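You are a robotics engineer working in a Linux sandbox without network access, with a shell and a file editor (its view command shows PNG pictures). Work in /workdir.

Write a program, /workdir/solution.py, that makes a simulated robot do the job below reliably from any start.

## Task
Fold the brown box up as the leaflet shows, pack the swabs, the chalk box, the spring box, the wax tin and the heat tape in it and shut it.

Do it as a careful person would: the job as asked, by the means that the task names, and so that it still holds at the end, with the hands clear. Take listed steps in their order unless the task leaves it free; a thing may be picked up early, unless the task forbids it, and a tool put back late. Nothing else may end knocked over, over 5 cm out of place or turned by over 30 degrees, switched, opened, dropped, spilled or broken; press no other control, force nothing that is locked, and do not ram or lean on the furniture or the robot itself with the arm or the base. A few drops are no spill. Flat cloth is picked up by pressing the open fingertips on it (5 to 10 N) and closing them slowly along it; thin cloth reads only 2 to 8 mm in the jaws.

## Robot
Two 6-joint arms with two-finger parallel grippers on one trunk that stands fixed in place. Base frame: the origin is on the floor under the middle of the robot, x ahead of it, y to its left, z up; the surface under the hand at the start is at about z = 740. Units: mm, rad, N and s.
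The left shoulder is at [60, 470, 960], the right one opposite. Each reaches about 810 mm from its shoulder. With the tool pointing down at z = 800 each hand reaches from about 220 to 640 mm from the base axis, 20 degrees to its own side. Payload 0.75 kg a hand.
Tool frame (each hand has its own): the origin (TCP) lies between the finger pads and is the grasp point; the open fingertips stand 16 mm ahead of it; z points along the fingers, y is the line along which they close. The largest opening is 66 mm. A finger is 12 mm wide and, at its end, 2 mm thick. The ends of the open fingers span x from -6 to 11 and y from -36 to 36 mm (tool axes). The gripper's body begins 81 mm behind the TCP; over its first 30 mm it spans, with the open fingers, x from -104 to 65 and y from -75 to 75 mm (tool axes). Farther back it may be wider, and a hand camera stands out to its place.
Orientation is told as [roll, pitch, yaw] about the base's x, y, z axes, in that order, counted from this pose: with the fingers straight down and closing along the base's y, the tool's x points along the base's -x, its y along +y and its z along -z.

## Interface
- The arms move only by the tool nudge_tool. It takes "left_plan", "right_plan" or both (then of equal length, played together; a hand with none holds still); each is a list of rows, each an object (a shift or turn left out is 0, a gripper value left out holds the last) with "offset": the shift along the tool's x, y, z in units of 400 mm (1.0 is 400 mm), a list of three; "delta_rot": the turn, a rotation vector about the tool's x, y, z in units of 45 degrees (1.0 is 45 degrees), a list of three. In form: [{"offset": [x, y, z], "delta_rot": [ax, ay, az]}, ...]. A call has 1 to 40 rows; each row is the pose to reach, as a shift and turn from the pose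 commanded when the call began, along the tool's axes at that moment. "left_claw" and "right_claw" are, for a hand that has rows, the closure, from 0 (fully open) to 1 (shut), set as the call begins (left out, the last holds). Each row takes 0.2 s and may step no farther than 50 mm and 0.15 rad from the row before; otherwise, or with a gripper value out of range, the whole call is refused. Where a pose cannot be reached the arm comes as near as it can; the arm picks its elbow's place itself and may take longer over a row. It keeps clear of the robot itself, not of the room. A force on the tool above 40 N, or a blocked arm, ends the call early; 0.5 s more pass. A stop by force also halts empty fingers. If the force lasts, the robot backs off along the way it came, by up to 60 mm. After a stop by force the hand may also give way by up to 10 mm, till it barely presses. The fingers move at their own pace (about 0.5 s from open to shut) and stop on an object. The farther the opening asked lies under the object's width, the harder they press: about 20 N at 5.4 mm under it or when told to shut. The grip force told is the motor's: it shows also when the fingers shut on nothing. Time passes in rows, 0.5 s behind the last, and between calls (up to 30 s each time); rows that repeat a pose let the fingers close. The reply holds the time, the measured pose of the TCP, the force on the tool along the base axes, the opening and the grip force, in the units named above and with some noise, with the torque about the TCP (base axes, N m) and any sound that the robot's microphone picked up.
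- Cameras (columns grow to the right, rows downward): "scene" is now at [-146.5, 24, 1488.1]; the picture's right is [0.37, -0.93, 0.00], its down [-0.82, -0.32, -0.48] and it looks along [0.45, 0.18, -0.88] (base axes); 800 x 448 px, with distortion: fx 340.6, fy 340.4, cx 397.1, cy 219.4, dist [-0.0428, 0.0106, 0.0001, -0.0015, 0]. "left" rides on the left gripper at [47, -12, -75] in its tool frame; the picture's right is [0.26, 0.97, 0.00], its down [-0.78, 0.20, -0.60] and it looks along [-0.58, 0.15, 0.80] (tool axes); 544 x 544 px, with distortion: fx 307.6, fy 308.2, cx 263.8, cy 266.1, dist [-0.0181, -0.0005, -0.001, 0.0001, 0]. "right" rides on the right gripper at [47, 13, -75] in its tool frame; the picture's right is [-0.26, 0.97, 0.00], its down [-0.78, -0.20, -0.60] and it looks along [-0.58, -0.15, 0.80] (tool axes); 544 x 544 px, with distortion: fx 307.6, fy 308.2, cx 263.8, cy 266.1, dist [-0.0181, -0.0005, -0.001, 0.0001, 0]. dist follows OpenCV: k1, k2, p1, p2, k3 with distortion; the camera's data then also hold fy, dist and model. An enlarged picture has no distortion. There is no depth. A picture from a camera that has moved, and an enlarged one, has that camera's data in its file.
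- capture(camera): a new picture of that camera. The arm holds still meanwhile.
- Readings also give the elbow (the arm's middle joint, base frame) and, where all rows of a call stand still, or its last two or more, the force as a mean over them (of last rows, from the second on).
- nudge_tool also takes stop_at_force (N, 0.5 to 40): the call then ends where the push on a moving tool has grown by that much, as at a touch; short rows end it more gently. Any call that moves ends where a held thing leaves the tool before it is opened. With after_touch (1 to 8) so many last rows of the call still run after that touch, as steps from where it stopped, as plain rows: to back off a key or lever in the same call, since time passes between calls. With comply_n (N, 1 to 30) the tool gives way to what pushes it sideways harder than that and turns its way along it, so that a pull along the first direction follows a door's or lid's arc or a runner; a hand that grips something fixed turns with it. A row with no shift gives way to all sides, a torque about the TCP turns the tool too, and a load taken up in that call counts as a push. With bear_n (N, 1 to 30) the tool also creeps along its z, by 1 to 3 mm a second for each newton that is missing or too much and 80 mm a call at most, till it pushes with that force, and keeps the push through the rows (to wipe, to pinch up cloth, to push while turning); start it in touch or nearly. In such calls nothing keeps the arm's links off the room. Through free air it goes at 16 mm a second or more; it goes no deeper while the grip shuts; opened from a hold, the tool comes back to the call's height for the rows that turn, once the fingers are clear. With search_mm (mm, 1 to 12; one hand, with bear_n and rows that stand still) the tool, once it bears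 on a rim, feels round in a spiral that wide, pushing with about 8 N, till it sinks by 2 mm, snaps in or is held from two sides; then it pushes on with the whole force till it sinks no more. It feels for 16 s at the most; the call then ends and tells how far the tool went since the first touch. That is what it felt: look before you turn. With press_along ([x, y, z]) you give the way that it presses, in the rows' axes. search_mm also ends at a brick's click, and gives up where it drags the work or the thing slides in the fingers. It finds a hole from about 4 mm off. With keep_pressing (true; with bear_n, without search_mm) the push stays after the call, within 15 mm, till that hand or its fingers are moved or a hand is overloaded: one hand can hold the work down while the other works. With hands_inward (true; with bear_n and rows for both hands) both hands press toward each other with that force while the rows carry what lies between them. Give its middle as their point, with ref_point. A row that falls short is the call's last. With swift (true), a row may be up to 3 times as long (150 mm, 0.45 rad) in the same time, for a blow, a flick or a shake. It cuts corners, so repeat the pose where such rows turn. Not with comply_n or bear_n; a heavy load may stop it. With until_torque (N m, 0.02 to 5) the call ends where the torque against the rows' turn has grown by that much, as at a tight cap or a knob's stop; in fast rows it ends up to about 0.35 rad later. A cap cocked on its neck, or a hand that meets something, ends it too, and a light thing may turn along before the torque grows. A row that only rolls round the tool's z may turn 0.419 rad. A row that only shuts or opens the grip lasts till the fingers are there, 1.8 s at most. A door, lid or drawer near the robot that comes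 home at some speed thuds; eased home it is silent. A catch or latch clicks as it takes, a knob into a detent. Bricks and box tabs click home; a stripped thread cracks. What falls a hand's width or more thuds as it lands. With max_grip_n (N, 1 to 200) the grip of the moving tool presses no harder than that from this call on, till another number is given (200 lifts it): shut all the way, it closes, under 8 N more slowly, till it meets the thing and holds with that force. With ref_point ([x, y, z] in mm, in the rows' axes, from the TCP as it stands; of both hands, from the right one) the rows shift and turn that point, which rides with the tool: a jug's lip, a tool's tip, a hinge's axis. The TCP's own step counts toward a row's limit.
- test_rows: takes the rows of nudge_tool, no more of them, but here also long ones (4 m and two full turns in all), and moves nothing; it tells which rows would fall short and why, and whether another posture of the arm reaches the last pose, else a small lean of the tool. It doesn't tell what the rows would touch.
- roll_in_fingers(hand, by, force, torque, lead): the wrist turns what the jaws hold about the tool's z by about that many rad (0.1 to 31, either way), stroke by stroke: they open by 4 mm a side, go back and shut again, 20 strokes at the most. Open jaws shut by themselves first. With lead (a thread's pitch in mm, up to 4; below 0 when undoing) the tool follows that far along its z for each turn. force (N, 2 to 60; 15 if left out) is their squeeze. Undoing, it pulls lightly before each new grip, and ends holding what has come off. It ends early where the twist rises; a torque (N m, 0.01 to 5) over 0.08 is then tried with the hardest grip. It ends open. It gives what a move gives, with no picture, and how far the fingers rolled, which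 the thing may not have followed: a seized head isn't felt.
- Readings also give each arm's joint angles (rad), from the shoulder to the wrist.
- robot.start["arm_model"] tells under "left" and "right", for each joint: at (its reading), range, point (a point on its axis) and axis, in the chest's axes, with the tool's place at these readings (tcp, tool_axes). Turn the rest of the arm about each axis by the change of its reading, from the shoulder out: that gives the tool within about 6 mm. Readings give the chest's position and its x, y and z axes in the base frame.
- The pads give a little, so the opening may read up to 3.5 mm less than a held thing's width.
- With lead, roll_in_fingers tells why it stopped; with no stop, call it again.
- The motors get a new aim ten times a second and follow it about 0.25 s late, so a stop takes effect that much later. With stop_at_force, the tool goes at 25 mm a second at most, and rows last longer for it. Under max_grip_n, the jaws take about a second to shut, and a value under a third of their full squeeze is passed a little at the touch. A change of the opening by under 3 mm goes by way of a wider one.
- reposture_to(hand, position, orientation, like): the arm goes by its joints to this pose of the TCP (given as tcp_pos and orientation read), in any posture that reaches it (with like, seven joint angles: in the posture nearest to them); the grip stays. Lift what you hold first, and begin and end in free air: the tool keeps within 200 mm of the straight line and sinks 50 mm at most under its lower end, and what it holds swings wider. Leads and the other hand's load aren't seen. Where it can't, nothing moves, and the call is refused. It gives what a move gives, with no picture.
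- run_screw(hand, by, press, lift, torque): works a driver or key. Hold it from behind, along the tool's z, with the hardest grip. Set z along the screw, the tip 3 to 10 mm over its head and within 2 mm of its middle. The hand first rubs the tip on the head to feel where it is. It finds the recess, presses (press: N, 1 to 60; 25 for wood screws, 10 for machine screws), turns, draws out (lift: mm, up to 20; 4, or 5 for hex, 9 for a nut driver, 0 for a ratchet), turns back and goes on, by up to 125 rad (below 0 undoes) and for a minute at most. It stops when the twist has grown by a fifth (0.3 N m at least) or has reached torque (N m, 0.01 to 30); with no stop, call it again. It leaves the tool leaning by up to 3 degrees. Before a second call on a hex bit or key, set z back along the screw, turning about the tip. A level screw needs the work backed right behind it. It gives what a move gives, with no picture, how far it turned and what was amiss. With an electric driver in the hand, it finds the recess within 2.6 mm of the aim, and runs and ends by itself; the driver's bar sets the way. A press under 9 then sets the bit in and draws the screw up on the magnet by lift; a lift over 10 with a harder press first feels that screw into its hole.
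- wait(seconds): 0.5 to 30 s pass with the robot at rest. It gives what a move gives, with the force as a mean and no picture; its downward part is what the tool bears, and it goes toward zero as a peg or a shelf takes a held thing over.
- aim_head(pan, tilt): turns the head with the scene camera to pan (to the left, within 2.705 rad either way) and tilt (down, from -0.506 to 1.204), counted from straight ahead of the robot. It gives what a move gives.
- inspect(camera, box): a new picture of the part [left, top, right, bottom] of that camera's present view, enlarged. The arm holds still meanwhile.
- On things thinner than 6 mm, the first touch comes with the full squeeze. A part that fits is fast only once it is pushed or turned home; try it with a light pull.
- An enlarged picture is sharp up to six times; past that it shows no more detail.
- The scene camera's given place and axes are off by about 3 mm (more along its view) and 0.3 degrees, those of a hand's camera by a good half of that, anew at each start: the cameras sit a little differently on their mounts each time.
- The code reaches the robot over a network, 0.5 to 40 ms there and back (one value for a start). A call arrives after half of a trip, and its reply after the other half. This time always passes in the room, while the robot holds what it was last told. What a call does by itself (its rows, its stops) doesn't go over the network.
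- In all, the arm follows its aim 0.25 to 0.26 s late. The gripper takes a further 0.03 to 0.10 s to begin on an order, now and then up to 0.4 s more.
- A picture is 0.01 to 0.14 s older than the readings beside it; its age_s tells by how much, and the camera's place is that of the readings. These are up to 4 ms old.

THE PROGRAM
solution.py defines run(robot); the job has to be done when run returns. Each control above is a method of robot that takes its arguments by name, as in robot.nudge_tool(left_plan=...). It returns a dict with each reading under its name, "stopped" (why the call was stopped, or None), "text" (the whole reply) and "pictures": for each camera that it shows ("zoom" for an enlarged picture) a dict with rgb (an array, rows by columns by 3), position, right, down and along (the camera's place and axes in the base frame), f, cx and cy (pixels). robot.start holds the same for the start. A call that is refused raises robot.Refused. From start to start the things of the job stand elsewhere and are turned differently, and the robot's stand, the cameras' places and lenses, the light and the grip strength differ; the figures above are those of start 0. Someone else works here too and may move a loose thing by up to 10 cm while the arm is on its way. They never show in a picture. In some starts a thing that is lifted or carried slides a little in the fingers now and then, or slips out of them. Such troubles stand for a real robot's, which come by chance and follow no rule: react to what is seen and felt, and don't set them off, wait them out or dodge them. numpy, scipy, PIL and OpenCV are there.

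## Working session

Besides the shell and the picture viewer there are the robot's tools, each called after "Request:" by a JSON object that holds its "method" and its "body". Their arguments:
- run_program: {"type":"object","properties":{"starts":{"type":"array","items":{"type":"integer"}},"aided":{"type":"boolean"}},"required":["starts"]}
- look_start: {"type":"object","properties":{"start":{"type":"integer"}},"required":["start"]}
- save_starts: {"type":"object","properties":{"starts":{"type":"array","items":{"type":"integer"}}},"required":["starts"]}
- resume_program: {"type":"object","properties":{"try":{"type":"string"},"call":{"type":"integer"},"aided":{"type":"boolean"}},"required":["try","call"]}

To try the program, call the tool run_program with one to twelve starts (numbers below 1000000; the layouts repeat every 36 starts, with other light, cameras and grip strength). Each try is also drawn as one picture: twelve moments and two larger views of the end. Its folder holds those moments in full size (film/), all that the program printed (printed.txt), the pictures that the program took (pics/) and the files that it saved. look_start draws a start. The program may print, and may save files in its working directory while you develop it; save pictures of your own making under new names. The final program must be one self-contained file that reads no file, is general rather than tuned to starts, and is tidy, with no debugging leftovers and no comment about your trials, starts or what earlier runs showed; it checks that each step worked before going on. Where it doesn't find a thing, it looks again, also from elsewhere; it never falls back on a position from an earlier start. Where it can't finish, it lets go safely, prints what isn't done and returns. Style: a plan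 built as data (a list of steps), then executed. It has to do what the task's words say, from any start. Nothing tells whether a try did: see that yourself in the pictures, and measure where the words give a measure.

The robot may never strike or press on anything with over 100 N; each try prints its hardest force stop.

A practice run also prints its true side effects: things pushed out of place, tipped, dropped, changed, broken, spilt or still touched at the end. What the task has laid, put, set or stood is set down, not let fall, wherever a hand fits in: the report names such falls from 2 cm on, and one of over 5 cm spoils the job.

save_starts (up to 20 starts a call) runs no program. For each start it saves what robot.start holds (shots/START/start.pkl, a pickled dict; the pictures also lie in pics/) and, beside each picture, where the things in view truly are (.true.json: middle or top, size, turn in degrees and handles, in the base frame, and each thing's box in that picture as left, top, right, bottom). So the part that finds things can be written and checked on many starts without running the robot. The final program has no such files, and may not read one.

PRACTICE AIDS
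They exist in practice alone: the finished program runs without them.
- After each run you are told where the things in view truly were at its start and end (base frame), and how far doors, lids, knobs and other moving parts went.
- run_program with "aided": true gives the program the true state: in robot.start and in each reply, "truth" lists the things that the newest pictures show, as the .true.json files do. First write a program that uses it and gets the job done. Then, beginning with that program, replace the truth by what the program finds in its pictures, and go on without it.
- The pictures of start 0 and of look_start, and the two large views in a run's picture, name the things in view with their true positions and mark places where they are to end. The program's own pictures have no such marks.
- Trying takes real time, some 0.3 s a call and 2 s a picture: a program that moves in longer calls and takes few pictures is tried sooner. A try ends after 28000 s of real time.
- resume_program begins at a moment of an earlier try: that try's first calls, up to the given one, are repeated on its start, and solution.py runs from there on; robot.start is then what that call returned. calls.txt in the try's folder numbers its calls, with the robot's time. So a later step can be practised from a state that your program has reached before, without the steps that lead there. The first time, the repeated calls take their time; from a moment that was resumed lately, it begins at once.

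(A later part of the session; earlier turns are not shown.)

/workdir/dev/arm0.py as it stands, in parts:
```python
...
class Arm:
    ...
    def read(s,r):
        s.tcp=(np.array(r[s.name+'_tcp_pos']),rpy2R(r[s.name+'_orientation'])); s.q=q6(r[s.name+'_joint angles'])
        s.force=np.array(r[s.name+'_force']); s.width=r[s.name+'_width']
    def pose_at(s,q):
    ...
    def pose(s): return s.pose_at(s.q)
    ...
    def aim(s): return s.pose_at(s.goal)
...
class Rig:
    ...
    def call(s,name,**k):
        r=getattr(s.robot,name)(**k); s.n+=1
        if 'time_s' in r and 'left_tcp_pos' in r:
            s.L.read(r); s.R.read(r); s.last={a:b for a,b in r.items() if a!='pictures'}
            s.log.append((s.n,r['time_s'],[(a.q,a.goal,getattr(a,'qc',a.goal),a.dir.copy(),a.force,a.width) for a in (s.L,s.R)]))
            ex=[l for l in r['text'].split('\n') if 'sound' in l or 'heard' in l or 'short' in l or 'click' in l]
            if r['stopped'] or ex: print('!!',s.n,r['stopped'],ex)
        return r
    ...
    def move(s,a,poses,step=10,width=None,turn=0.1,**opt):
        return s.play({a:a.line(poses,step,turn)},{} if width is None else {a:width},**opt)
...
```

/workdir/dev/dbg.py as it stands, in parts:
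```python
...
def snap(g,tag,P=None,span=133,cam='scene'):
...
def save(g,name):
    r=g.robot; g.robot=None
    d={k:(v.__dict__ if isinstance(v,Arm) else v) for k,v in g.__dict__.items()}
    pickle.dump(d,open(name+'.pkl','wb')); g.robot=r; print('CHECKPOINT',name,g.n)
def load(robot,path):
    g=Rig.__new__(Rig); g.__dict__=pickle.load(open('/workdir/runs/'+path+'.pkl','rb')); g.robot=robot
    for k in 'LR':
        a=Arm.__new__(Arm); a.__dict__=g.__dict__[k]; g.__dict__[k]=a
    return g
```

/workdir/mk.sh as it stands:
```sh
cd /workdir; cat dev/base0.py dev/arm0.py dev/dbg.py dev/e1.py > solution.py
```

Request:
{"method": "run_program", "body": {"starts": [23], "aided": true}}

```text
start 23: the program ran to its end; ended at 28 s after 34 calls; force stops 1, the hardest at 40 N; side effects: kit box is still touched; kit box inner is still touched; picture: runs/018_start23/film.png
truly, at the start (base frame, mm): brown box middle [437.0, -215.0, 741.0], turned -172.0 degrees; swabs middle [480.0, 182.0, 750.0], turned 115.0 degrees; brown box inside top [438.0, -217.0, 743.0], turned -172.0 degrees; chalk box middle [384.0, 276.0, 749.0], turned -116.0 degrees; spring box middle [562.0, 44.0, 750.0], turned -142.0 degrees; wax tin middle [440.0, 73.0, 750.0], turned 112.0 degrees; heat tape middle [288.0, 33.0, 749.0], turned 78.0 degrees; brown box right front ear middle [290.0, -113.0, 741.0], turned to -0.0 degrees (shut 90.0, open 0.0); brown box front wall middle [420.0, -96.0, 741.0], turned to -0.0 degrees (shut 90.0, open 0.0); brown box wall top middle [416.0, -69.0, 741.0], turned to -0.0 degrees (shut 90.0, open 0.0); brown box right side middle [308.0, -234.0, 741.0], turned to 0.0 degrees (shut 90.0, open 0.0); brown box inner wall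 middle [412.0, -42.0, 741.0], turned to 0.0 degrees (shut 90.0, open 0.0); brown box left front ear middle [549.0, -75.0, 741.0], turned to -0.0 degrees (shut 90.0, open 0.0); brown box right back ear middle [326.0, -353.0, 741.0], turned to 0.0 degrees (shut 90.0, open 0.0); brown box back wall middle [455.0, -335.0, 741.0], turned to -0.0 degrees (shut 90.0, open 0.0); brown box left side middle [567.0, -196.0, 741.0], turned to 0.0 degrees (shut 90.0, open 0.0)
truly, at the end (base frame, mm): brown box middle [449.0, -242.0, 741.0], turned -170.0 degrees; swabs middle [480.0, 182.0, 750.0], turned 115.0 degrees; brown box inside top [449.0, -244.0, 743.0], turned -170.0 degrees; chalk box middle [384.0, 276.0, 749.0], turned -116.0 degrees; spring box middle [562.0, 44.0, 750.0], turned -142.0 degrees; wax tin middle [440.0, 73.0, 750.0], turned 112.0 degrees; heat tape middle [288.0, 33.0, 749.0], turned 78.0 degrees; brown box inner wall middle [418.0, -70.0, 742.0], turned to -0.0 degrees (shut 90.0, open 0.0); brown box wall top middle [422.0, -96.0, 742.0], turned to 0.0 degrees (shut 90.0, open 0.0); brown box front wall middle [427.0, -123.0, 742.0], turned to 0.0 degrees (shut 90.0, open 0.0); brown box right front ear middle [299.0, -145.0, 742.0], turned to 0.0 degrees (shut 90.0, open 0.0); brown box back wall middle [470.0, -361.0, 741.0], turned to -0.0 degrees (shut 90.0, open 0.0); brown box right side middle [320.0, -265.0, 742.0], turned to 0.0 degrees (shut 90.0, open 0.0); brown box left side middle [577.0, -219.0, 742.0], turned to 0.0 degrees (shut 90.0, open 0.0); brown box right back ear middle [342.0, -384.0, 742.0], turned to 0.0 degrees (shut 90.0, open 0.0); brown box left front ear middle [555.0, -98.0, 742.0], turned to 0.0 degrees (shut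 90.0, open 0.0)
truly, parts that move: brown box right front ear turns from 90 (shut) to 0 (open) degrees: -0 at the start, -0 to -0 on the way, 0 at the end; brown box front wall turns from 90 (shut) to 0 (open) degrees: -0 at the start, -0 to -0 on the way, 0 at the end; brown box wall top turns from 90 (shut) to 0 (open) degrees: -0 at the start, -0 to -0 on the way, 0 at the end; brown box right side turns from 90 (shut) to 0 (open) degrees: 0 at the start, 0 to 0 on the way, 0 at the end; brown box inner wall turns from 90 (shut) to 0 (open) degrees: 0 at the start, 0 to 0 on the way, -0 at the end; brown box left front ear turns from 90 (shut) to 0 (open) degrees: -0 at the start, -0 to -0 on the way, 0 at the end; brown box right back ear turns from 90 (shut) to 0 (open) degrees: 0 at the start, 0 to 0 on the way, 0 at the end; brown box back wall turns from 90 (shut) to 0 (open) degrees: -0 at the start, -0 to -0 on the way, -0 at the end
9  [ -0.6 -29.6   2.7] [438.0, -215.0, 741.0] -172.0 t0 
17 0.9736738407914345 [-53.6 211.2   0.2] [438.0, -215.0, 741.0] -172.0 t0 
18 18.1 down box [438.0, -215.0, 741.0] -172.0 t0 
CHECKPOINT a 18
19 204 [-52.5 209.2   0.2] [438.0, -215.0, 741.0] -172.0 t0 
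20 19.5 y204 box [438.0, -215.0, 741.0] -172.0 t0 
!! 21 stopped in row 2 (left hand): the force on the tool passed its limit at 40 N (the readings are from after the stop); the commanded pose is now the measured one []
21 200 [-51.2 205.5   1. ] [438.0, -215.0, 741.0] -172.0 t0 
22 20.9 y200 box [438.0, -215.0, 741.0] -172.0 t0 
23 196 [-49.5 200.5   0.3] [439.0, -218.0, 741.0] -171.0 t0 
24 22.4 y196 box [439.0, -218.0, 741.0] -171.0 t0 
25 192 [-49.5 196.5   0.8] [441.0, -221.0, 741.0] -171.0 t0 
26 23.4 y192 box [441.0, -221.0, 741.0] -171.0 t0 
27 188 [-49.4 192.7   0.7] [442.0, -224.0, 741.0] -171.0 t0 
28 24.3 y188 box [442.0, -224.0, 741.0] -171.0 t0 
29 184 [-49.  187.5   0.9] [444.0, -229.0, 741.0] -171.0 t0 
30 25.3 y184 box [444.0, -229.0, 741.0] -171.0 t0 
31 178 [-49.1 182.5   0.4] [446.0, -234.0, 741.0] -170.0 t0 
32 26.4 y178 box [446.0, -234.0, 741.0] -170.0 t0 
33 170 [-48.9 173.5   0.4] [449.0, -242.0, 742.0] -170.0 t0 
34 27.8 y170 box [449.0, -242.0, 741.0] -170.0 t0 
CHECKPOINT b 34
```

View /workdir/runs/018_start23/snaps0.jpg

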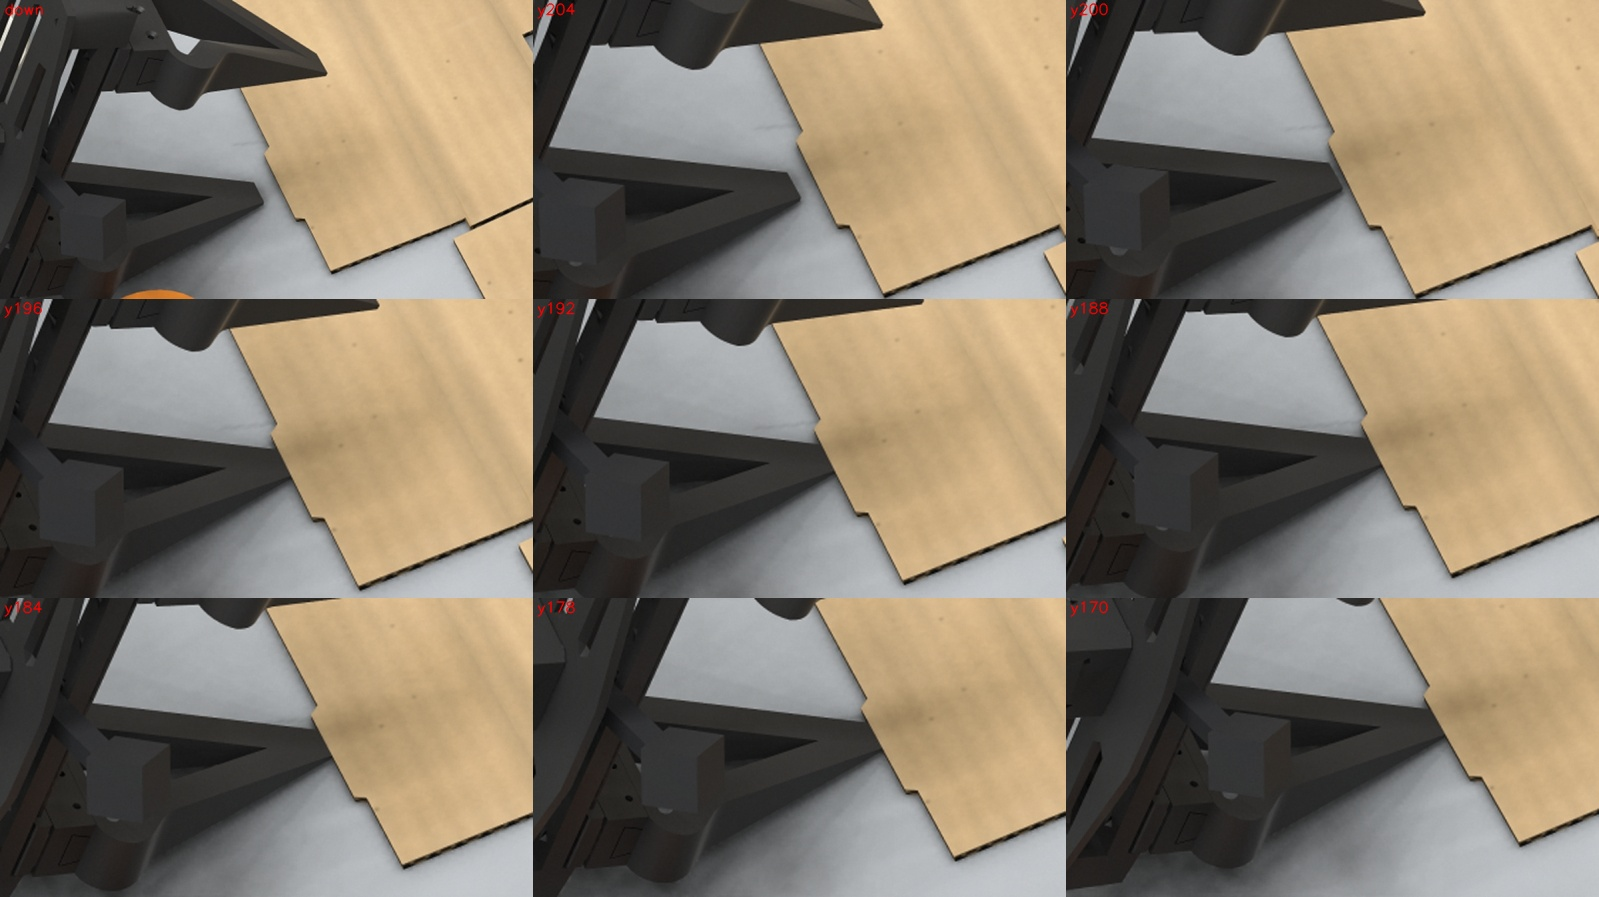

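```bash
cd /workdir; cat dev/showlog.py; python3 dev/showlog.py 018_start23/b L 11 34;  python3 dev/showlog.py 018_start23/b R 17 34
```

```text
import sys; sys.path.insert(0,'/workdir/dev')
from base0 import *
g=pickle.load(open('/workdir/runs/'+sys.argv[1]+'.pkl','rb')); k='LR'.index(sys.argv[2]); h=('left','right')[k]
pq=None
for n,t,A in g['log']:
    q,goal,qc,d,F,w=A[k][:6]
    if int(sys.argv[3])<=n<=int(sys.argv[4]):
        print(n,t,'dq',np.degrees(q-pq)[[0,1,2,4]].round(1),'q-goal',np.degrees(q-goal)[[0,1,2,4]],'q-qc',np.degrees(q-qc)[[0,1,2,4]],'dir',d[[0,1,2,4]].round(0),'e',(fk(h,q)[0]-fk(h,goal)[0]).round(1),'z %.1f'%fk(h,q)[0][2])
    pq=q
11 13.4 dq [ 0.   8.2 -1.1  3.4] q-goal [-0.02 -0.12  0.02  0.41] q-qc [-0.02  0.25  0.86 -0.16] dir [ 0.  1. -1.  1.] e [-0.9 -0.7  1.8] z 797.8
12 14.6 dq [ 0.   2.4 -0.8  0.7] q-goal [-0.02 -0.02 -0.17  0.24] q-qc [-0.02  0.36  0.65 -0.34] dir [ 0.  1. -1.  1.] e [ 0.4 -1.1  1.6] z 782.7
13 15.3 dq [ 0.   0.   0.2 -0.2] q-goal [-0.02 -0.02  0.06  0.07] q-qc [-0.02  0.35 -0.06  0.  ] dir [ 0.  1.  1. -1.] e [0.1 0.2 0.1] z 781.2
14 16.0 dq [0.  0.2 0.  0.1] q-goal [-0.02 -0.23  0.18  0.03] q-qc [-0.02  0.13  0.84 -0.36] dir [ 0.  1. -1.  1.] e [0.2 0.3 1.5] z 780.1
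15 16.7 dq [ 0.   0.4 -0.3  0. ] q-goal [-0.02 -0.22 -0.04 -0.12] q-qc [-0.02  0.15  0.64 -0.52] dir [ 0.  1. -1.  1.] e [ 0.5 -0.3  1.9] z 778.0
16 17.4 dq [ 0.   0.3 -0.1  0.4] q-goal [-0.02 -0.33  0.02  0.13] q-qc [-0.02  0.04  0.7  -0.27] dir [ 0.  1. -1.  1.] e [ 0.8 -0.8  3.5] z 777.1
17 18.1 dq [-0.1  0.1 -0.1  0. ] q-goal [-0.14  0.33 -0.26  0.34] q-qc [-0.14 -0.28 -0.12  0.43] dir [ 0.  1. -1.  1.] e [ 1.4 -0.4 -0.8] z 776.3
19 19.5 dq [ 0.1  0.1 -0.8 -1. ] q-goal [-0.59 -0.27  0.73  0.18] q-qc [-0.74 -0.89  0.88  0.6 ] dir [ 1.  1. -1. -1.] e [ 2.5  5.5 -0.8] z 776.2
21 20.9 dq [ 0.1  0.3 -1.  -0.5] q-goal [-0.75 -0.35  0.67  0.15] q-qc [-0.9  -0.98  0.82  0.58] dir [ 1.  1. -1. -1.] e [ 3.9  6.  -0.1] z 777.0
23 22.4 dq [ 0.4  0.5 -1.2 -0.8] q-goal [-0.62 -0.21  0.4  -0.22] q-qc [-0.77 -0.84  0.55  0.21] dir [ 1.  1. -1. -1.] e [ 4.6  5.  -0.7] z 776.4
25 23.4 dq [ 0.3  0.3 -0.9 -0.5] q-goal [-0.6  -0.31  0.42 -0.3 ] q-qc [-0.75 -0.94  0.57  0.12] dir [ 1.  1. -1. -1.] e [ 4.5  5.  -0.2] z 776.9
27 24.3 dq [ 0.2  0.4 -0.9 -0.4] q-goal [-0.64 -0.29  0.45 -0.27] q-qc [-0.79 -0.92  0.6   0.15] dir [ 1.  1. -1. -1.] e [ 4.8  5.3 -0.3] z 776.7
29 25.3 dq [ 0.3  0.5 -1.2 -0.4] q-goal [-0.61 -0.17  0.2  -0.24] q-qc [-0.76 -0.81  0.36  0.18] dir [ 1.  1. -1. -1.] e [ 5.3  4.2 -0. ] z 777.0
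31 26.4 dq [ 0.4  0.5 -1.3 -0.8] q-goal [-0.59 -0.26  0.4  -0.39] q-qc [-0.74 -0.9   0.56  0.03] dir [ 1.  1. -1. -1.] e [ 5.   5.1 -0.6] z 776.5
33 27.8 dq [ 0.5  1.  -2.2 -0.8] q-goal [-0.57 -0.12  0.16 -0.34] q-qc [-0.72 -0.76  0.32  0.07] dir [ 1.  1. -1. -1.] e [ 5.4  4.1 -0.6] z 776.5
17 18.1 dq [0. 0. 0. 0.] q-goal [ 0.05  0.    0.24 -0.37] q-qc [ 0.05 -1.15 -0.57 -0.17] dir [ 0.  1.  1. -1.] e [-0.6  0.2 -0.9] z 758.9
19 19.5 dq [-0.1  0.   0.   0. ] q-goal [-0.06  0.    0.24 -0.37] q-qc [-0.06 -1.15 -0.57 -0.17] dir [ 0.  1.  1. -1.] e [-0.  -0.8 -0.9] z 758.9
21 20.9 dq [ 0.  -0.1  0.   0. ] q-goal [-0.06 -0.11  0.24 -0.37] q-qc [-0.06 -1.26 -0.57 -0.17] dir [ 0.  1.  1. -1.] e [ 0.1 -0.1  0. ] z 759.8
23 22.4 dq [-0.3  0.   0.   0. ] q-goal [-0.35 -0.11  0.24 -0.37] q-qc [-0.35 -1.26 -0.57 -0.17] dir [ 0.  1.  1. -1.] e [ 1.1 -1.9  0. ] z 759.8
25 23.4 dq [-0.1  0.   0.   0. ] q-goal [-0.47 -0.11  0.24 -0.37] q-qc [-0.47 -1.26 -0.57 -0.17] dir [ 0.  1.  1. -1.] e [ 1.6 -2.7  0. ] z 759.8
27 24.3 dq [0. 0. 0. 0.] q-goal [-0.47 -0.11  0.24 -0.37] q-qc [-0.47 -1.26 -0.57 -0.17] dir [ 0.  1.  1. -1.] e [ 1.6 -2.7  0. ] z 759.8
29 25.3 dq [0.1 0.  0.  0. ] q-goal [-0.35 -0.11  0.24 -0.37] q-qc [-0.35 -1.26 -0.57 -0.17] dir [ 0.  1.  1. -1.] e [ 1.1 -1.9  0. ] z 759.8
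31 26.4 dq [-0.1  0.   0.   0. ] q-goal [-0.47 -0.11  0.24 -0.37] q-qc [-0.47 -1.26 -0.57 -0.17] dir [ 0.  1.  1. -1.] e [ 1.6 -2.7  0. ] z 759.8
33 27.8 dq [0.1 0.  0.  0. ] q-goal [-0.35 -0.11  0.24 -0.37] q-qc [-0.35 -1.26 -0.57 -0.17] dir [ 0.  1.  1. -1.] e [ 1.1 -1.9  0. ] z 759.8
```

```bash
cd /workdir; cat > dev/e1.py <<'E'
def run(robot):
    g=load(robot,'018_start23/b'); L,R=g.L,g.R
    Bp,BR=g.B; W=lambda *p:Bp+BR@np.array(p,float); Bf=lambda p:BR.T@(p-Bp)
    def st(a,tag=''): print(g.n,tag,Bf(a.pose[0]).round(1),a.force)
    RL=L.aim[1]; L.push*=0
    for y,z in ((166,2),(162,5),(158,8),(154,12),(148,16),(140,20),(130,20),(120,20),(110,20)):
        g.move(L,[(W(-55,y,z),RL)],2.5); st(L,y)
        snap(g,f'y{y}',W(-55,160,10),60)
    save(g,'c')
E
sh mk.sh; python3 dev/dry.py 23
```

```text
dry ok
```

Request:
{"method": "resume_program", "body": {"try": "018_start23", "call": 34, "aided": true}}

```text
start 23: the program ran to its end; ended at 38 s after 18 calls; force stops 1, the hardest at 40 N; side effects: kit box is still touched; picture: runs/019_start23/film.png
truly, at the start (base frame, mm): brown box middle [437.0, -215.0, 741.0], turned -172.0 degrees; swabs middle [480.0, 182.0, 750.0], turned 115.0 degrees; brown box inside top [438.0, -217.0, 743.0], turned -172.0 degrees; chalk box middle [384.0, 276.0, 749.0], turned -116.0 degrees; spring box middle [562.0, 44.0, 750.0], turned -142.0 degrees; wax tin middle [440.0, 73.0, 750.0], turned 112.0 degrees; heat tape middle [288.0, 33.0, 749.0], turned 78.0 degrees; brown box right front ear middle [290.0, -113.0, 741.0], turned to -0.0 degrees (shut 90.0, open 0.0); brown box front wall middle [420.0, -96.0, 741.0], turned to -0.0 degrees (shut 90.0, open 0.0); brown box wall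 top middle [416.0, -69.0, 741.0], turned to -0.0 degrees (shut 90.0, open 0.0); brown box right side middle [308.0, -234.0, 741.0], turned to 0.0 degrees (shut 90.0, open 0.0); brown box inner wall middle [412.0, -42.0, 741.0], turned to 0.0 degrees (shut 90.0, open 0.0); brown box left front ear middle [549.0, -75.0, 741.0], turned to -0.0 degrees (shut 90.0, open 0.0); brown box right back ear middle [326.0, -353.0, 741.0], turned to 0.0 degrees (shut 90.0, open 0.0); brown box back wall middle [455.0, -335.0, 741.0], turned to -0.0 degrees (shut 90.0, open 0.0); brown box left side middle [567.0, -196.0, 741.0], turned to 0.0 degrees (shut 90.0, open 0.0)
truly, at the end (base frame, mm): brown box middle [451.0, -251.0, 741.0], turned -168.0 degrees; swabs middle [480.0, 182.0, 750.0], turned 115.0 degrees; brown box inside top [452.0, -252.0, 743.0], turned -168.0 degrees; chalk box middle [384.0, 276.0, 749.0], turned -116.0 degrees; spring box middle [562.0, 44.0, 750.0], turned -142.0 degrees; wax tin middle [440.0, 73.0, 750.0], turned 112.0 degrees; heat tape middle [288.0, 33.0, 749.0], turned 78.0 degrees; brown box wall top middle [421.0, -106.0, 742.0], turned to 1.1 degrees (shut 90.0, open 0.0); brown box front wall middle [426.0, -132.0, 742.0], turned to 0.7 degrees (shut 90.0, open 0.0); brown box inner wall middle [415.0, -79.0, 743.0], turned to 0.8 degrees (shut 90.0, open 0.0); brown box right front ear middle [298.0, -158.0, 742.0], turned to 0.0 degrees (shut 90.0, open 0.0); brown box back wall middle [476.0, -369.0, 741.0], turned to 0.0 degrees (shut 90.0, open 0.0); brown box right side middle [324.0, -278.0, 742.0], turned to 0.0 degrees (shut 90.0, open 0.0); brown box left side middle [579.0, -223.0, 742.0], turned to 0.0 degrees (shut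 90.0, open 0.0); brown box right back ear middle [349.0, -395.0, 742.0], turned to 0.0 degrees (shut 90.0, open 0.0); brown box left front ear middle [554.0, -104.0, 742.0], turned to 0.0 degrees (shut 90.0, open 0.0)
truly, parts that move: brown box right front ear turns from 90 (shut) to 0 (open) degrees: -0 at the start, -0 to -0 on the way, 0 at the end; brown box front wall turns from 90 (shut) to 0 (open) degrees: -0 at the start, -0 to 2.2 on the way, 0.7 at the end; brown box wall top turns from 90 (shut) to 0 (open) degrees: -0 at the start, -0 to 1.1 on the way, 1.1 at the end; brown box right side turns from 90 (shut) to 0 (open) degrees: 0 at the start, 0 to 0 on the way, 0 at the end; brown box inner wall turns from 90 (shut) to 0 (open) degrees: 0 at the start, 0 to 0.8 on the way, 0.8 at the end; brown box left front ear turns from 90 (shut) to 0 (open) degrees: -0 at the start, -0 to -0 on the way, 0 at the end; brown box right back ear turns from 90 (shut) to 0 (open) degrees: 0 at the start, 0 to 0 on the way, 0 at the end; brown box back wall turns from 90 (shut) to 0 (open) degrees: -0 at the start, -0 to -0 on the way, 0 at the end
35 166 [-52.8 164.1   7.2] [-3.6  7.9  1.9]
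36 28.7 y166 box [451.0, -249.0, 741.0] -168.0 t0 IW=0.6 WT=0.8 FW=2.2 
37 162 [-54.  158.6  10.4] [-4.   6.6  0.7]
38 29.7 y162 box [451.0, -251.0, 741.0] -168.0 t0 IW=0.8 WT=1.1 FW=0.7 
39 158 [-53.  154.9  13.9] [-3.1  6.2  3.4]
40 30.8 y158 box [451.0, -251.0, 741.0] -168.0 t0 IW=0.8 WT=1.1 FW=0.7 
41 154 [-53.3 149.2  22.7] [-0.5 -0.1 -7.4]
42 31.9 y154 box [451.0, -251.0, 741.0] -168.0 t0 IW=0.8 WT=1.1 FW=0.7 
43 148 [-52.9 142.6  29.3] [-5.8 10.1  5.2]
44 33.1 y148 box [451.0, -251.0, 741.0] -168.0 t0 IW=0.8 WT=1.1 FW=0.7 
45 140 [-53.2 134.9  32.4] [-5.6 10.3  6. ]
46 34.4 y140 box [451.0, -251.0, 741.0] -168.0 t0 IW=0.8 WT=1.1 FW=0.7 
47 130 [-53.5 125.9  32.8] [-6.  10.6  5.5]
48 35.8 y130 box [451.0, -251.0, 741.0] -168.0 t0 IW=0.8 WT=1.1 FW=0.7 
49 120 [-53.3 115.8  32.3] [-6.  11.3  5.9]
50 37.1 y120 box [451.0, -251.0, 741.0] -168.0 t0 WT=1.1 IW=0.8 FW=0.7 
51 110 [-53.3 105.1  33.7] [-6.3 10.5  5.3]
52 38.5 y110 box [451.0, -251.0, 741.0] -168.0 t0 WT=1.1 FW=0.7 IW=0.8 
CHECKPOINT c 52
```

```bash
cd /workdir; python3 dev/showlog.py 019_start23/c L 33 52; sed -n 19,24p runs/018_start23/calls.txt | cut -c1-400
```

```text
33 27.8 dq [ 0.5  1.  -2.2 -0.8] q-goal [-0.57 -0.12  0.16 -0.34] q-qc [-0.72 -0.76  0.32  0.07] dir [ 1.  1. -1. -1.] e [ 5.4  4.1 -0.6] z 776.5
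35 28.7 dq [ 0.7  0.  -1.4 -0.1] q-goal [-0.13 -0.4  -0.26  0.02] q-qc [-0.28  0.02  0.5  -0.01] dir [ 1.  1. -1. -1.] e [ 2.1 -1.3  5.3] z 783.4
37 29.7 dq [ 0.4  0.1 -1.1 -0.5] q-goal [ 0.04 -0.28 -0.46  0.06] q-qc [-0.11  0.14  0.31  0.04] dir [ 1.  1. -1. -1.] e [ 1.1 -2.9  5.5] z 786.6
39 30.8 dq [ 0.1  0.  -0.9 -0.5] q-goal [-0.08 -0.3  -0.47  0.14] q-qc [-0.23  0.12  0.31  0.14] dir [ 1.  1. -1. -1.] e [ 2.1 -2.5  6. ] z 790.1
41 31.9 dq [ 0.5 -0.6 -0.8 -0.9] q-goal [ 0.14 -0.82 -0.39 -0.21] q-qc [-0.01  1.39  0.4  -0.2 ] dir [ 1. -1. -1. -1.] e [ 1.7 -4.1 10.8] z 798.9
43 33.1 dq [ 0.2  0.  -1.2 -0.2] q-goal [ 0.03 -0.97 -0.15  0.36] q-qc [-0.12 -0.54  0.65  0.39] dir [ 1.  1. -1. -1.] e [ 2.2 -4.1 13.4] z 805.5
45 34.4 dq [ 0.5  0.5 -2.  -0.9] q-goal [ 0.05 -0.88 -0.12  0.34] q-qc [-0.1  -0.44  0.7   0.38] dir [ 1.  1. -1. -1.] e [ 1.9 -3.9 12.6] z 808.6
47 35.8 dq [ 0.5  1.1 -2.6 -0.9] q-goal [ 0.03 -1.07  0.14  0.3 ] q-qc [-0.12 -0.62  0.98  0.36] dir [ 1.  1. -1. -1.] e [ 1.4 -3.  13. ] z 809.1
49 37.1 dq [ 0.5  1.4 -3.  -0.9] q-goal [ 0.03 -0.97  0.07  0.2 ] q-qc [-0.12 -0.51  0.92  0.29] dir [ 1.  1. -1. -1.] e [ 1.6 -3.1 12.4] z 808.5
51 38.5 dq [ 0.5  1.4 -3.3 -0.8] q-goal [ 0.05 -1.01 -0.11  0.15] q-qc [-0.1  -0.53  0.76  0.26] dir [ 1.  1. -1. -1.] e [ 1.8 -3.8 13.8] z 809.9
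19 19.5 s nudge_tool
20 19.5 s inspect
21 20.9 s nudge_tool
22 20.9 s inspect
23 22.4 s nudge_tool
24 22.4 s inspect
```

```bash
cd /workdir; cat > /tmp/a.py <<'E'
import sys; sys.path.insert(0,'/workdir/dev')
from base0 import *
import glob
g=pickle.load(open('/workdir/runs/019_start23/c.pkl','rb'))
for n,t,A in g['log']:
    q,goal,qc,d,F,w=A[0][:6]
    if 11<=n<=27: print(n,np.degrees(q).round(0),np.degrees(q-qc),F, 'R',A[1][4])
E
python3 /tmp/a.py
```

```text
11 [ 50.  41. 103. 121.  32. -54.] [-0.02  0.25  0.86 -0.58 -0.16  0.12] [-4.5  5.6  6.7] R [ 1.   0.5 19.9]
12 [ 50.  44. 102. 124.  33. -57.] [-0.02  0.36  0.65 -0.32 -0.34  0.21] [-5.1  5.8  6.4] R [ 1.8  1.3 20.1]
13 [ 50.  44. 102. 124.  33. -56.] [-0.02  0.35 -0.06 -0.19  0.    0.17] [-0.4 -1.   3.3] R [ 1.4  0.4 20.1]
14 [ 50.  44. 102. 124.  33. -57.] [-0.02  0.13  0.84 -0.14 -0.36  0.04] [-6.   6.2  5.2] R [ 0.5  0.4 20.4]
15 [ 50.  44. 102. 124.  33. -57.] [-0.02  0.15  0.64 -0.6  -0.52  0.46] [-4.7  6.3  5.8] R [ 1.3  0.2 19.2]
16 [ 50.  45. 102. 125.  33. -58.] [-0.02  0.04  0.7  -0.19 -0.27  0.46] [-6.3  8.7  9.9] R [ 0.8  0.  18.8]
17 [ 50.  45. 102. 125.  33. -58.] [-0.14 -0.28 -0.12  0.11  0.43 -0.2 ] [-1.7  2.1 10.4] R [ 2.1  0.2 19.7]
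19 [ 50.  45. 101. 124.  32. -55.] [-0.74 -0.89  0.88  0.35  0.6   0.72] [-12.6  23.2  23.4] R [ 1.6  1.4 19.3]
21 [ 50.  45. 100. 123.  32. -54.] [-0.9  -0.98  0.82  0.03  0.58  1.34] [-0.8  2.1  1.1] R [-0.7 -0.9  3.4]
23 [ 50.  46.  99. 123.  31. -55.] [-0.77 -0.84  0.55  0.2   0.21 -0.32] [-6.7 13.1 10.8] R [ 1.7 -0.9  0.6]
25 [ 51.  46.  98. 122.  30. -54.] [-0.75 -0.94  0.57  0.05  0.12 -0.64] [-7.4 11.8 10.2] R [ 0.5 -1.7  1.7]
27 [ 51.  46.  97. 122.  30. -53.] [-0.79 -0.92  0.6   0.1   0.15 -0.32] [-6.2 11.7  8.3] R [ 1.4 -0.9  0.8]
```

```bash
cd /workdir; cat > dev/e1.py <<'E'
def run(robot):
    g=load(robot,'018_start23/a'); L,R=g.L,g.R
    Bp,BR=g.B; W=lambda *p:Bp+BR@np.array(p,float); Bf=lambda p:BR.T@(p-Bp)
    def st(tag=''): print(g.n,tag,*[f'{Bf(a.pose[0]).round(1)} {a.force.round()}' for a in (L,R)])
    RL=L.aim[1]; RR=R.aim[1]; R.push=np.array([0,0,-10.])
    for y in (-20,-15,-11,-7,-3,1,5,10,15):
        if not g.move(R,[(W(0,y,3),RR)],2.5): break
        st(y)
        snap(g,f'y{y}',W(-55,205,5),40)
    save(g,'c')
E
sh mk.sh; python3 dev/dry.py 23
```

```text
dry ok
```

Request:
{"method": "resume_program", "body": {"try": "018_start23", "call": 18, "aided": true}}

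```text
start 23: the program ran to its end; ended at 27 s after 18 calls; force stops 0; side effects: kit box is still touched; kit box inner is still touched; picture: runs/020_start23/film.png
truly, at the start (base frame, mm): brown box middle [437.0, -215.0, 741.0], turned -172.0 degrees; swabs middle [480.0, 182.0, 750.0], turned 115.0 degrees; brown box inside top [438.0, -217.0, 743.0], turned -172.0 degrees; chalk box middle [384.0, 276.0, 749.0], turned -116.0 degrees; spring box middle [562.0, 44.0, 750.0], turned -142.0 degrees; wax tin middle [440.0, 73.0, 750.0], turned 112.0 degrees; heat tape middle [288.0, 33.0, 749.0], turned 78.0 degrees; brown box right front ear middle [290.0, -113.0, 741.0], turned to -0.0 degrees (shut 90.0, open 0.0); brown box front wall middle [420.0, -96.0, 741.0], turned to -0.0 degrees (shut 90.0, open 0.0); brown box wall top middle [416.0, -69.0, 741.0], turned to -0.0 degrees (shut 90.0, open 0.0); brown box right side middle [308.0, -234.0, 741.0], turned to 0.0 degrees (shut 90.0, open 0.0); brown box inner wall middle [412.0, -42.0, 741.0], turned to 0.0 degrees (shut 90.0, open 0.0); brown box left front ear middle [549.0, -75.0, 741.0], turned to -0.0 degrees (shut 90.0, open 0.0); brown box right back ear middle [326.0, -353.0, 741.0], turned to 0.0 degrees (shut 90.0, open 0.0); brown box back wall middle [455.0, -335.0, 741.0], turned to -0.0 degrees (shut 90.0, open 0.0); brown box left side middle [567.0, -196.0, 741.0], turned to 0.0 degrees (shut 90.0, open 0.0)
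truly, at the end (base frame, mm): brown box middle [447.0, -204.0, 741.0], turned -170.0 degrees; swabs middle [480.0, 182.0, 750.0], turned 115.0 degrees; brown box inside top [448.0, -206.0, 743.0], turned -170.0 degrees; chalk box middle [384.0, 276.0, 749.0], turned -116.0 degrees; spring box middle [562.0, 44.0, 750.0], turned -142.0 degrees; wax tin middle [440.0, 73.0, 750.0], turned 112.0 degrees; heat tape middle [288.0, 33.0, 749.0], turned 78.0 degrees; brown box inner wall middle [418.0, -31.0, 742.0], turned to 0.1 degrees (shut 90.0, open 0.0); brown box wall top middle [423.0, -58.0, 742.0], turned to 0.0 degrees (shut 90.0, open 0.0); brown box back wall middle [467.0, -323.0, 741.0], turned to 0.0 degrees (shut 90.0, open 0.0); brown box front wall middle [427.0, -85.0, 741.0], turned to 0.0 degrees (shut 90.0, open 0.0); brown box right front ear middle [298.0, -105.0, 742.0], turned to 0.0 degrees (shut 90.0, open 0.0); brown box left side middle [576.0, -183.0, 742.0], turned to 0.2 degrees (shut 90.0, open 0.0); brown box right side middle [318.0, -226.0, 742.0], turned to 0.1 degrees (shut 90.0, open 0.0); brown box right back ear middle [338.0, -344.0, 742.0], turned to 0.2 degrees (shut 90.0, open 0.0); brown box left front ear middle [556.0, -62.0, 742.0], turned to 0.0 degrees (shut 90.0, open 0.0)
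truly, parts that move: brown box right front ear turns from 90 (shut) to 0 (open) degrees: -0 at the start, -0 to -0 on the way, 0 at the end; brown box front wall turns from 90 (shut) to 0 (open) degrees: -0 at the start, -0 to 0.1 on the way, 0 at the end; brown box wall top turns from 90 (shut) to 0 (open) degrees: -0 at the start, -0 to 0.1 on the way, 0 at the end; brown box right side turns from 90 (shut) to 0 (open) degrees: 0 at the start, 0 to 0.1 on the way, 0.1 at the end; brown box inner wall turns from 90 (shut) to 0 (open) degrees: 0 at the start, 0 to 0.1 on the way, 0.1 at the end; brown box left front ear turns from 90 (shut) to 0 (open) degrees: -0 at the start, -0 to -0 on the way, 0 at the end; brown box right back ear turns from 90 (shut) to 0 (open) degrees: 0 at the start, 0 to 0.2 on the way, 0.2 at the end; brown box back wall turns from 90 (shut) to 0 (open) degrees: -0 at the start, -0 to 0.1 on the way, 0 at the end
19 -20 [-53.7 211.2   0.2] [-2.  3. 12.] [  1.  -27.9   3.5] [-11. -10.  17.]
20 19.7 y-20 box [439.0, -214.0, 741.0] -172.0 t0 
21 -15 [-53.7 211.2   0.2] [-2.  3. 12.] [  2.9 -26.1   3.4] [-10. -11.  17.]
22 20.6 y-15 box [440.0, -212.0, 741.0] -172.0 t0 
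23 -11 [-53.7 211.2   0.2] [-2.  4. 11.] [  4.1 -24.    3.6] [ -8. -10.  17.]
24 21.5 y-11 box [441.0, -210.0, 741.0] -172.0 t0 
25 -7 [-53.8 211.2   0.2] [-2.  4. 11.] [  5.  -21.5   3.3] [ -9. -10.  16.]
26 22.5 y-7 box [442.0, -207.0, 741.0] -172.0 t0 
27 -3 [-53.8 211.2   0.2] [-4.  3. 12.] [  5.4 -20.4   3.5] [ -9. -12.  16.]
28 23.4 y-3 box [442.0, -207.0, 741.0] -172.0 t0 
29 1 [-53.8 211.2   0.2] [-2.  4. 12.] [  6.6 -20.1   3.9] [-10. -14.  20.]
30 24.3 y1 box [443.0, -206.0, 741.0] -172.0 t0 
31 5 [-53.8 211.2   0.2] [-3.  4. 12.] [  7.5 -19.6   3.7] [-10. -15.  18.]
32 25.3 y5 box [444.0, -206.0, 741.0] -172.0 t0 
33 10 [-53.8 211.2   0.2] [-2.  3. 12.] [ 10.  -16.9   3.2] [-10. -16.  18.]
34 26.2 y10 box [446.0, -205.0, 741.0] -171.0 t0 
35 15 [-53.9 211.1   0.3] [-2.  5. 12.] [ 11.4 -15.9   3.4] [ -8. -17.  19.]
36 27.2 y15 box [447.0, -204.0, 741.0] -170.0 t0 
CHECKPOINT c 36
```

View /workdir/runs/020_start23/snaps0.jpg

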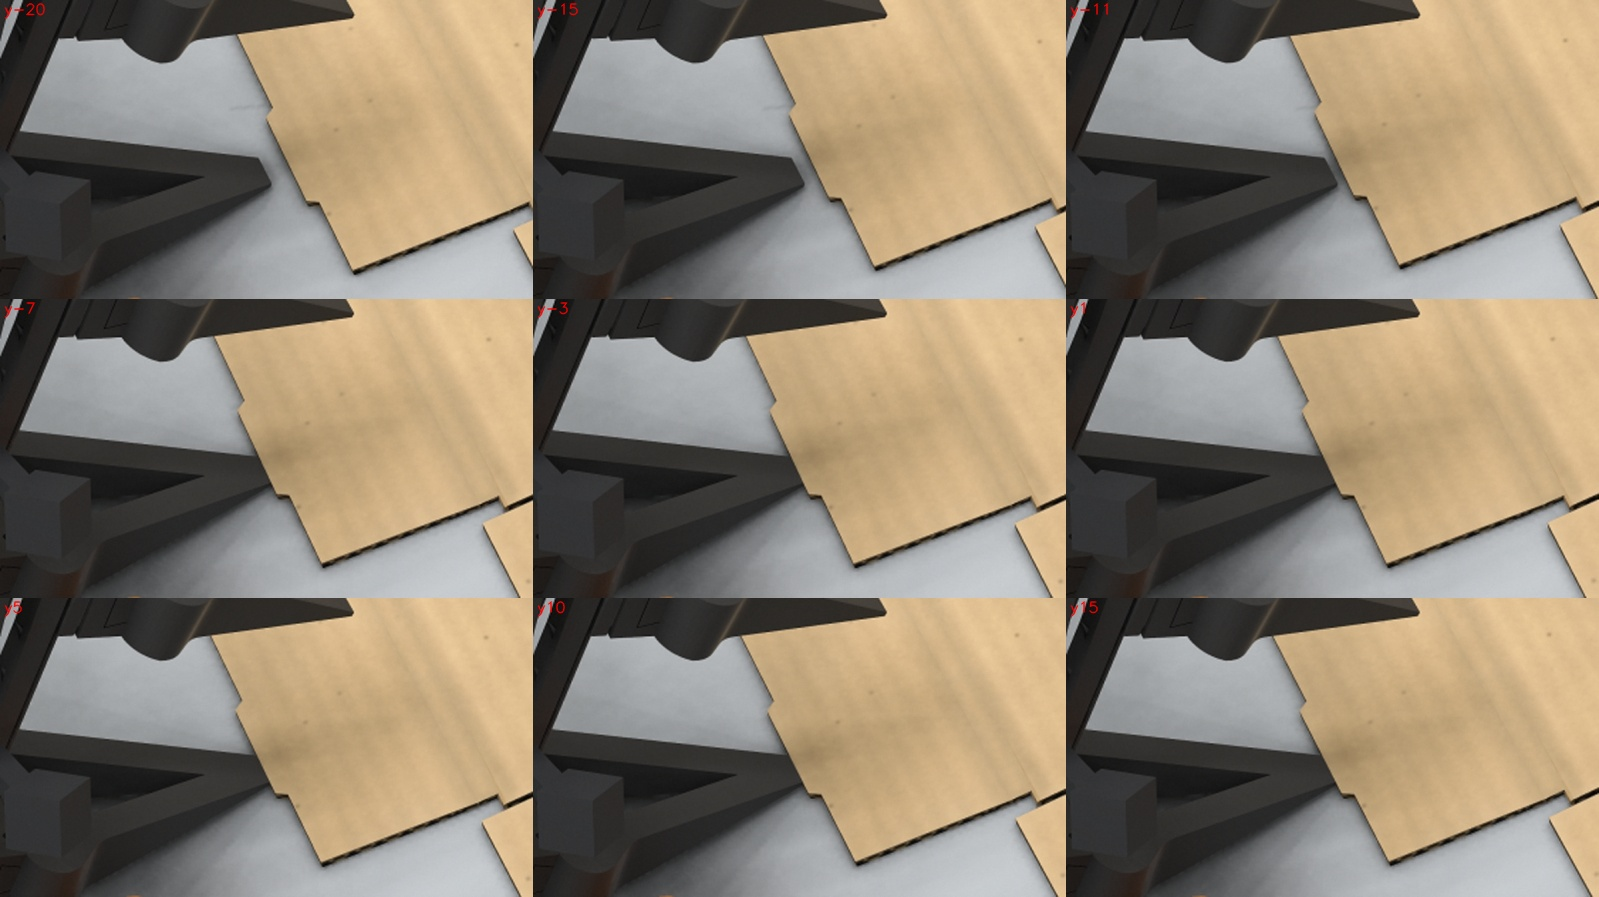

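```bash
cd /workdir; python3 dev/showlog.py 020_start23/c R 17 36;
```

```text
17 18.1 dq [0. 0. 0. 0.] q-goal [ 0.05  0.    0.24 -0.37] q-qc [ 0.05 -1.15 -0.57 -0.17] dir [ 0.  1.  1. -1.] e [-0.6  0.2 -0.9] z 758.9
19 19.7 dq [ 0.2  0.4 -1.   1.1] q-goal [-0.91 -0.19  0.27  0.26] q-qc [-1.06 -0.85  0.58 -0.06] dir [ 1.  1. -1.  1.] e [ 2.1 -7.6  0.4] z 759.6
21 20.6 dq [ 0.2  0.3 -0.6  0.2] q-goal [-1.33 -0.18  0.25  0.14] q-qc [-1.48 -0.84  0.57 -0.17] dir [ 1.  1. -1.  1.] e [  4.5 -10.5   0.4] z 759.6
23 21.5 dq [ 0.2  0.2 -0.4  0.1] q-goal [-1.57 -0.23  0.3   0.03] q-qc [-1.72 -0.89  0.62 -0.29] dir [ 1.  1. -1.  1.] e [  5.9 -12.2   0.6] z 759.8
25 22.5 dq [ 0.3  0.3 -0.6  0.4] q-goal [-1.74 -0.11  0.14  0.19] q-qc [-1.89 -0.78  0.45 -0.12] dir [ 1.  1. -1.  1.] e [  7.  -13.5   0.3] z 759.5
27 23.4 dq [ 0.1  0.2 -0.4  0.4] q-goal [-2.09 -0.17  0.21  0.35] q-qc [-2.24 -0.84  0.53  0.03] dir [ 1.  1. -1.  1.] e [  7.9 -16.3   0.5] z 759.7
29 24.3 dq [ 0.   0.2 -0.5  0.4] q-goal [-2.55 -0.24  0.24  0.5 ] q-qc [-2.7  -0.91  0.56  0.19] dir [ 1.  1. -1.  1.] e [  9.6 -19.8   0.9] z 760.1
31 25.3 dq [ 0.1  0.2 -0.4  0.3] q-goal [-2.94 -0.25  0.33  0.53] q-qc [-3.09 -0.92  0.65  0.22] dir [ 1.  1. -1.  1.] e [ 10.9 -23.1   0.6] z 759.8
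33 26.2 dq [ 0.2  0.5 -0.9  0.3] q-goal [-3.28 -0.05  0.05  0.55] q-qc [-3.43 -0.72  0.37  0.24] dir [ 1.  1. -1.  1.] e [ 13.8 -25.    0.1] z 759.3
35 27.2 dq [ 0.1  0.2 -0.4  0.2] q-goal [-3.72 -0.2   0.31  0.39] q-qc [-3.87 -0.87  0.63  0.07] dir [ 1.  1. -1.  1.] e [ 15.7 -28.7   0.3] z 759.5
```

```bash
cd /workdir; sed -i "s/s.force=np.array(r\[s.name+'_force'\]);/s.force=np.array(r[s.name+'_force']); s.torque=np.array(r[s.name+'_torque']);/; s/a.force,a.width) for a in/a.force,a.width,a.torque) for a in/" dev/arm0.py
cat > dev/e1.py <<'E'
def run(robot):
    g=load(robot,'020_start23/c'); L,R=g.L,g.R
    Bp,BR=g.B; W=lambda *p:Bp+BR@np.array(p,float); Bf=lambda p:BR.T@(p-Bp)
    def st(tag=''): print(g.n,tag,*[f'{Bf(a.pose[0]).round(1)} {a.force.round()}' for a in (L,R)])
    RL=L.aim[1]; RR=R.aim[1]; L.push*=0
    for th in (2,5,10,15,20,30,40,50,60):
        t=np.radians(th); L.push=BR@np.array([0,-np.cos(t),-np.sin(t)])*2
        if not g.move(L,[(W(-54,111+99*np.cos(t),1+99*np.sin(t)),RL)],4): break
        st(th)
        snap(g,f'th{th}',W(-55,180,30),70)
    save(g,'c')
E
sh mk.sh; python3 dev/dry.py 23
```

```text
dry ok
```

Request:
{"method": "resume_program", "body": {"try": "020_start23", "call": 36, "aided": true}}

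```text
start 23: the program ran to its end; ended at 39 s after 18 calls; force stops 0; side effects: kit box is still touched; picture: runs/021_start23/film.png
truly, at the start (base frame, mm): brown box middle [437.0, -215.0, 741.0], turned -172.0 degrees; swabs middle [480.0, 182.0, 750.0], turned 115.0 degrees; brown box inside top [438.0, -217.0, 743.0], turned -172.0 degrees; chalk box middle [384.0, 276.0, 749.0], turned -116.0 degrees; spring box middle [562.0, 44.0, 750.0], turned -142.0 degrees; wax tin middle [440.0, 73.0, 750.0], turned 112.0 degrees; heat tape middle [288.0, 33.0, 749.0], turned 78.0 degrees; brown box right front ear middle [290.0, -113.0, 741.0], turned to -0.0 degrees (shut 90.0, open 0.0); brown box front wall middle [420.0, -96.0, 741.0], turned to -0.0 degrees (shut 90.0, open 0.0); brown box wall top middle [416.0, -69.0, 741.0], turned to -0.0 degrees (shut 90.0, open 0.0); brown box right side middle [308.0, -234.0, 741.0], turned to 0.0 degrees (shut 90.0, open 0.0); brown box inner wall middle [412.0, -42.0, 741.0], turned to 0.0 degrees (shut 90.0, open 0.0); brown box left front ear middle [549.0, -75.0, 741.0], turned to -0.0 degrees (shut 90.0, open 0.0); brown box right back ear middle [326.0, -353.0, 741.0], turned to 0.0 degrees (shut 90.0, open 0.0); brown box back wall middle [455.0, -335.0, 741.0], turned to -0.0 degrees (shut 90.0, open 0.0); brown box left side middle [567.0, -196.0, 741.0], turned to 0.0 degrees (shut 90.0, open 0.0)
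truly, at the end (base frame, mm): brown box middle [443.0, -193.0, 741.0], turned -169.0 degrees; swabs middle [480.0, 182.0, 750.0], turned 115.0 degrees; brown box inside top [444.0, -194.0, 743.0], turned -169.0 degrees; chalk box middle [384.0, 276.0, 749.0], turned -116.0 degrees; spring box middle [562.0, 44.0, 750.0], turned -142.0 degrees; wax tin middle [440.0, 73.0, 750.0], turned 112.0 degrees; heat tape middle [288.0, 33.0, 749.0], turned 78.0 degrees; brown box back wall middle [467.0, -311.0, 741.0], turned to 0.0 degrees (shut 90.0, open 0.0); brown box wall top middle [415.0, -47.0, 742.0], turned to 0.4 degrees (shut 90.0, open 0.0); brown box left side middle [572.0, -168.0, 742.0], turned to 0.2 degrees (shut 90.0, open 0.0); brown box front wall middle [420.0, -74.0, 742.0], turned to 0.1 degrees (shut 90.0, open 0.0); brown box right side middle [315.0, -218.0, 742.0], turned to 0.1 degrees (shut 90.0, open 0.0); brown box inner wall middle [410.0, -21.0, 742.0], turned to 0.5 degrees (shut 90.0, open 0.0); brown box right front ear middle [292.0, -98.0, 742.0], turned to 0.0 degrees (shut 90.0, open 0.0); brown box right back ear middle [339.0, -336.0, 742.0], turned to 0.2 degrees (shut 90.0, open 0.0); brown box left front ear middle [548.0, -47.0, 742.0], turned to -0.0 degrees (shut 90.0, open 0.0)
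truly, parts that move: brown box right front ear turns from 90 (shut) to 0 (open) degrees: -0 at the start, -0 to -0 on the way, 0 at the end; brown box front wall turns from 90 (shut) to 0 (open) degrees: -0 at the start, -0 to 10.4 on the way, 0.1 at the end; brown box wall top turns from 90 (shut) to 0 (open) degrees: -0 at the start, -0 to 7 on the way, 0.4 at the end; brown box right side turns from 90 (shut) to 0 (open) degrees: 0 at the start, 0 to 0.1 on the way, 0.1 at the end; brown box inner wall turns from 90 (shut) to 0 (open) degrees: 0 at the start, 0 to 6.3 on the way, 0.5 at the end; brown box left front ear turns from 90 (shut) to 0 (open) degrees: -0 at the start, -0 to -0 on the way, -0 at the end; brown box right back ear turns from 90 (shut) to 0 (open) degrees: 0 at the start, 0 to 0.2 on the way, 0.2 at the end; brown box back wall turns from 90 (shut) to 0 (open) degrees: -0 at the start, -0 to 0.1 on the way, 0 at the end
37 2 [-54.3 212.2   0.7] [ -0.   4. -10.] [ 12.3 -14.    4.3] [ -7. -15.  18.]
38 28.1 th2 box [448.0, -203.0, 741.0] -170.0 t0 
39 5 [-54.2 211.1   7.1] [  8.  -4. -12.] [ 12.3 -14.    4.3] [ -6. -15.  18.]
40 29.0 th5 box [448.0, -203.0, 741.0] -170.0 t0 IW=0.8 WT=1.1 FW=2.4 
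41 10 [-54.  210.9  14.1] [  6.  -3. -12.] [ 11.9 -14.1   3.3] [ -5. -14.  18.]
42 30.2 th10 box [448.0, -203.0, 741.0] -170.0 t0 IW=2.7 WT=3.1 FW=4.6 
43 15 [-54.5 209.   22.6] [-1.  5. -9.] [ 12.  -13.1   3.6] [ -4. -13.  18.]
44 31.3 th15 box [448.0, -202.0, 741.0] -170.0 t0 IW=4.6 WT=5.2 FW=7.2 
45 20 [-54.5 207.   30.8] [-3.  6. -8.] [ 12.  -13.1   3.6] [ -3. -13.  17.]
46 32.5 th20 box [448.0, -202.0, 741.0] -170.0 t0 IW=6.3 WT=7.0 FW=10.4 
47 30 [-56.5 196.1  51.1] [ 1. -1. -8.] [ 9.7 -6.   3.1] [-1. -8. 17.]
48 34.1 th30 box [445.0, -195.0, 741.0] -169.0 t0 IW=0.5 
49 40 [-55.9 185.6  64.4] [ 1.  0. -8.] [ 9.7 -4.   3.5] [-1. -9. 17.]
50 35.6 th40 box [444.0, -193.0, 741.0] -169.0 t0 IW=0.5 
51 50 [-56.1 173.9  76. ] [ 1. -1. -8.] [ 9.5 -3.7  3.5] [-1. -7. 16.]
52 37.2 th50 box [444.0, -193.0, 741.0] -169.0 t0 IW=0.5 
53 60 [-56.1 161.3  83.9] [-6.  8.  4.] [ 9.1 -2.9  3.5] [-1. -8. 17.]
54 38.7 th60 box [443.0, -193.0, 741.0] -169.0 t0 IW=0.5 
CHECKPOINT c 54
```

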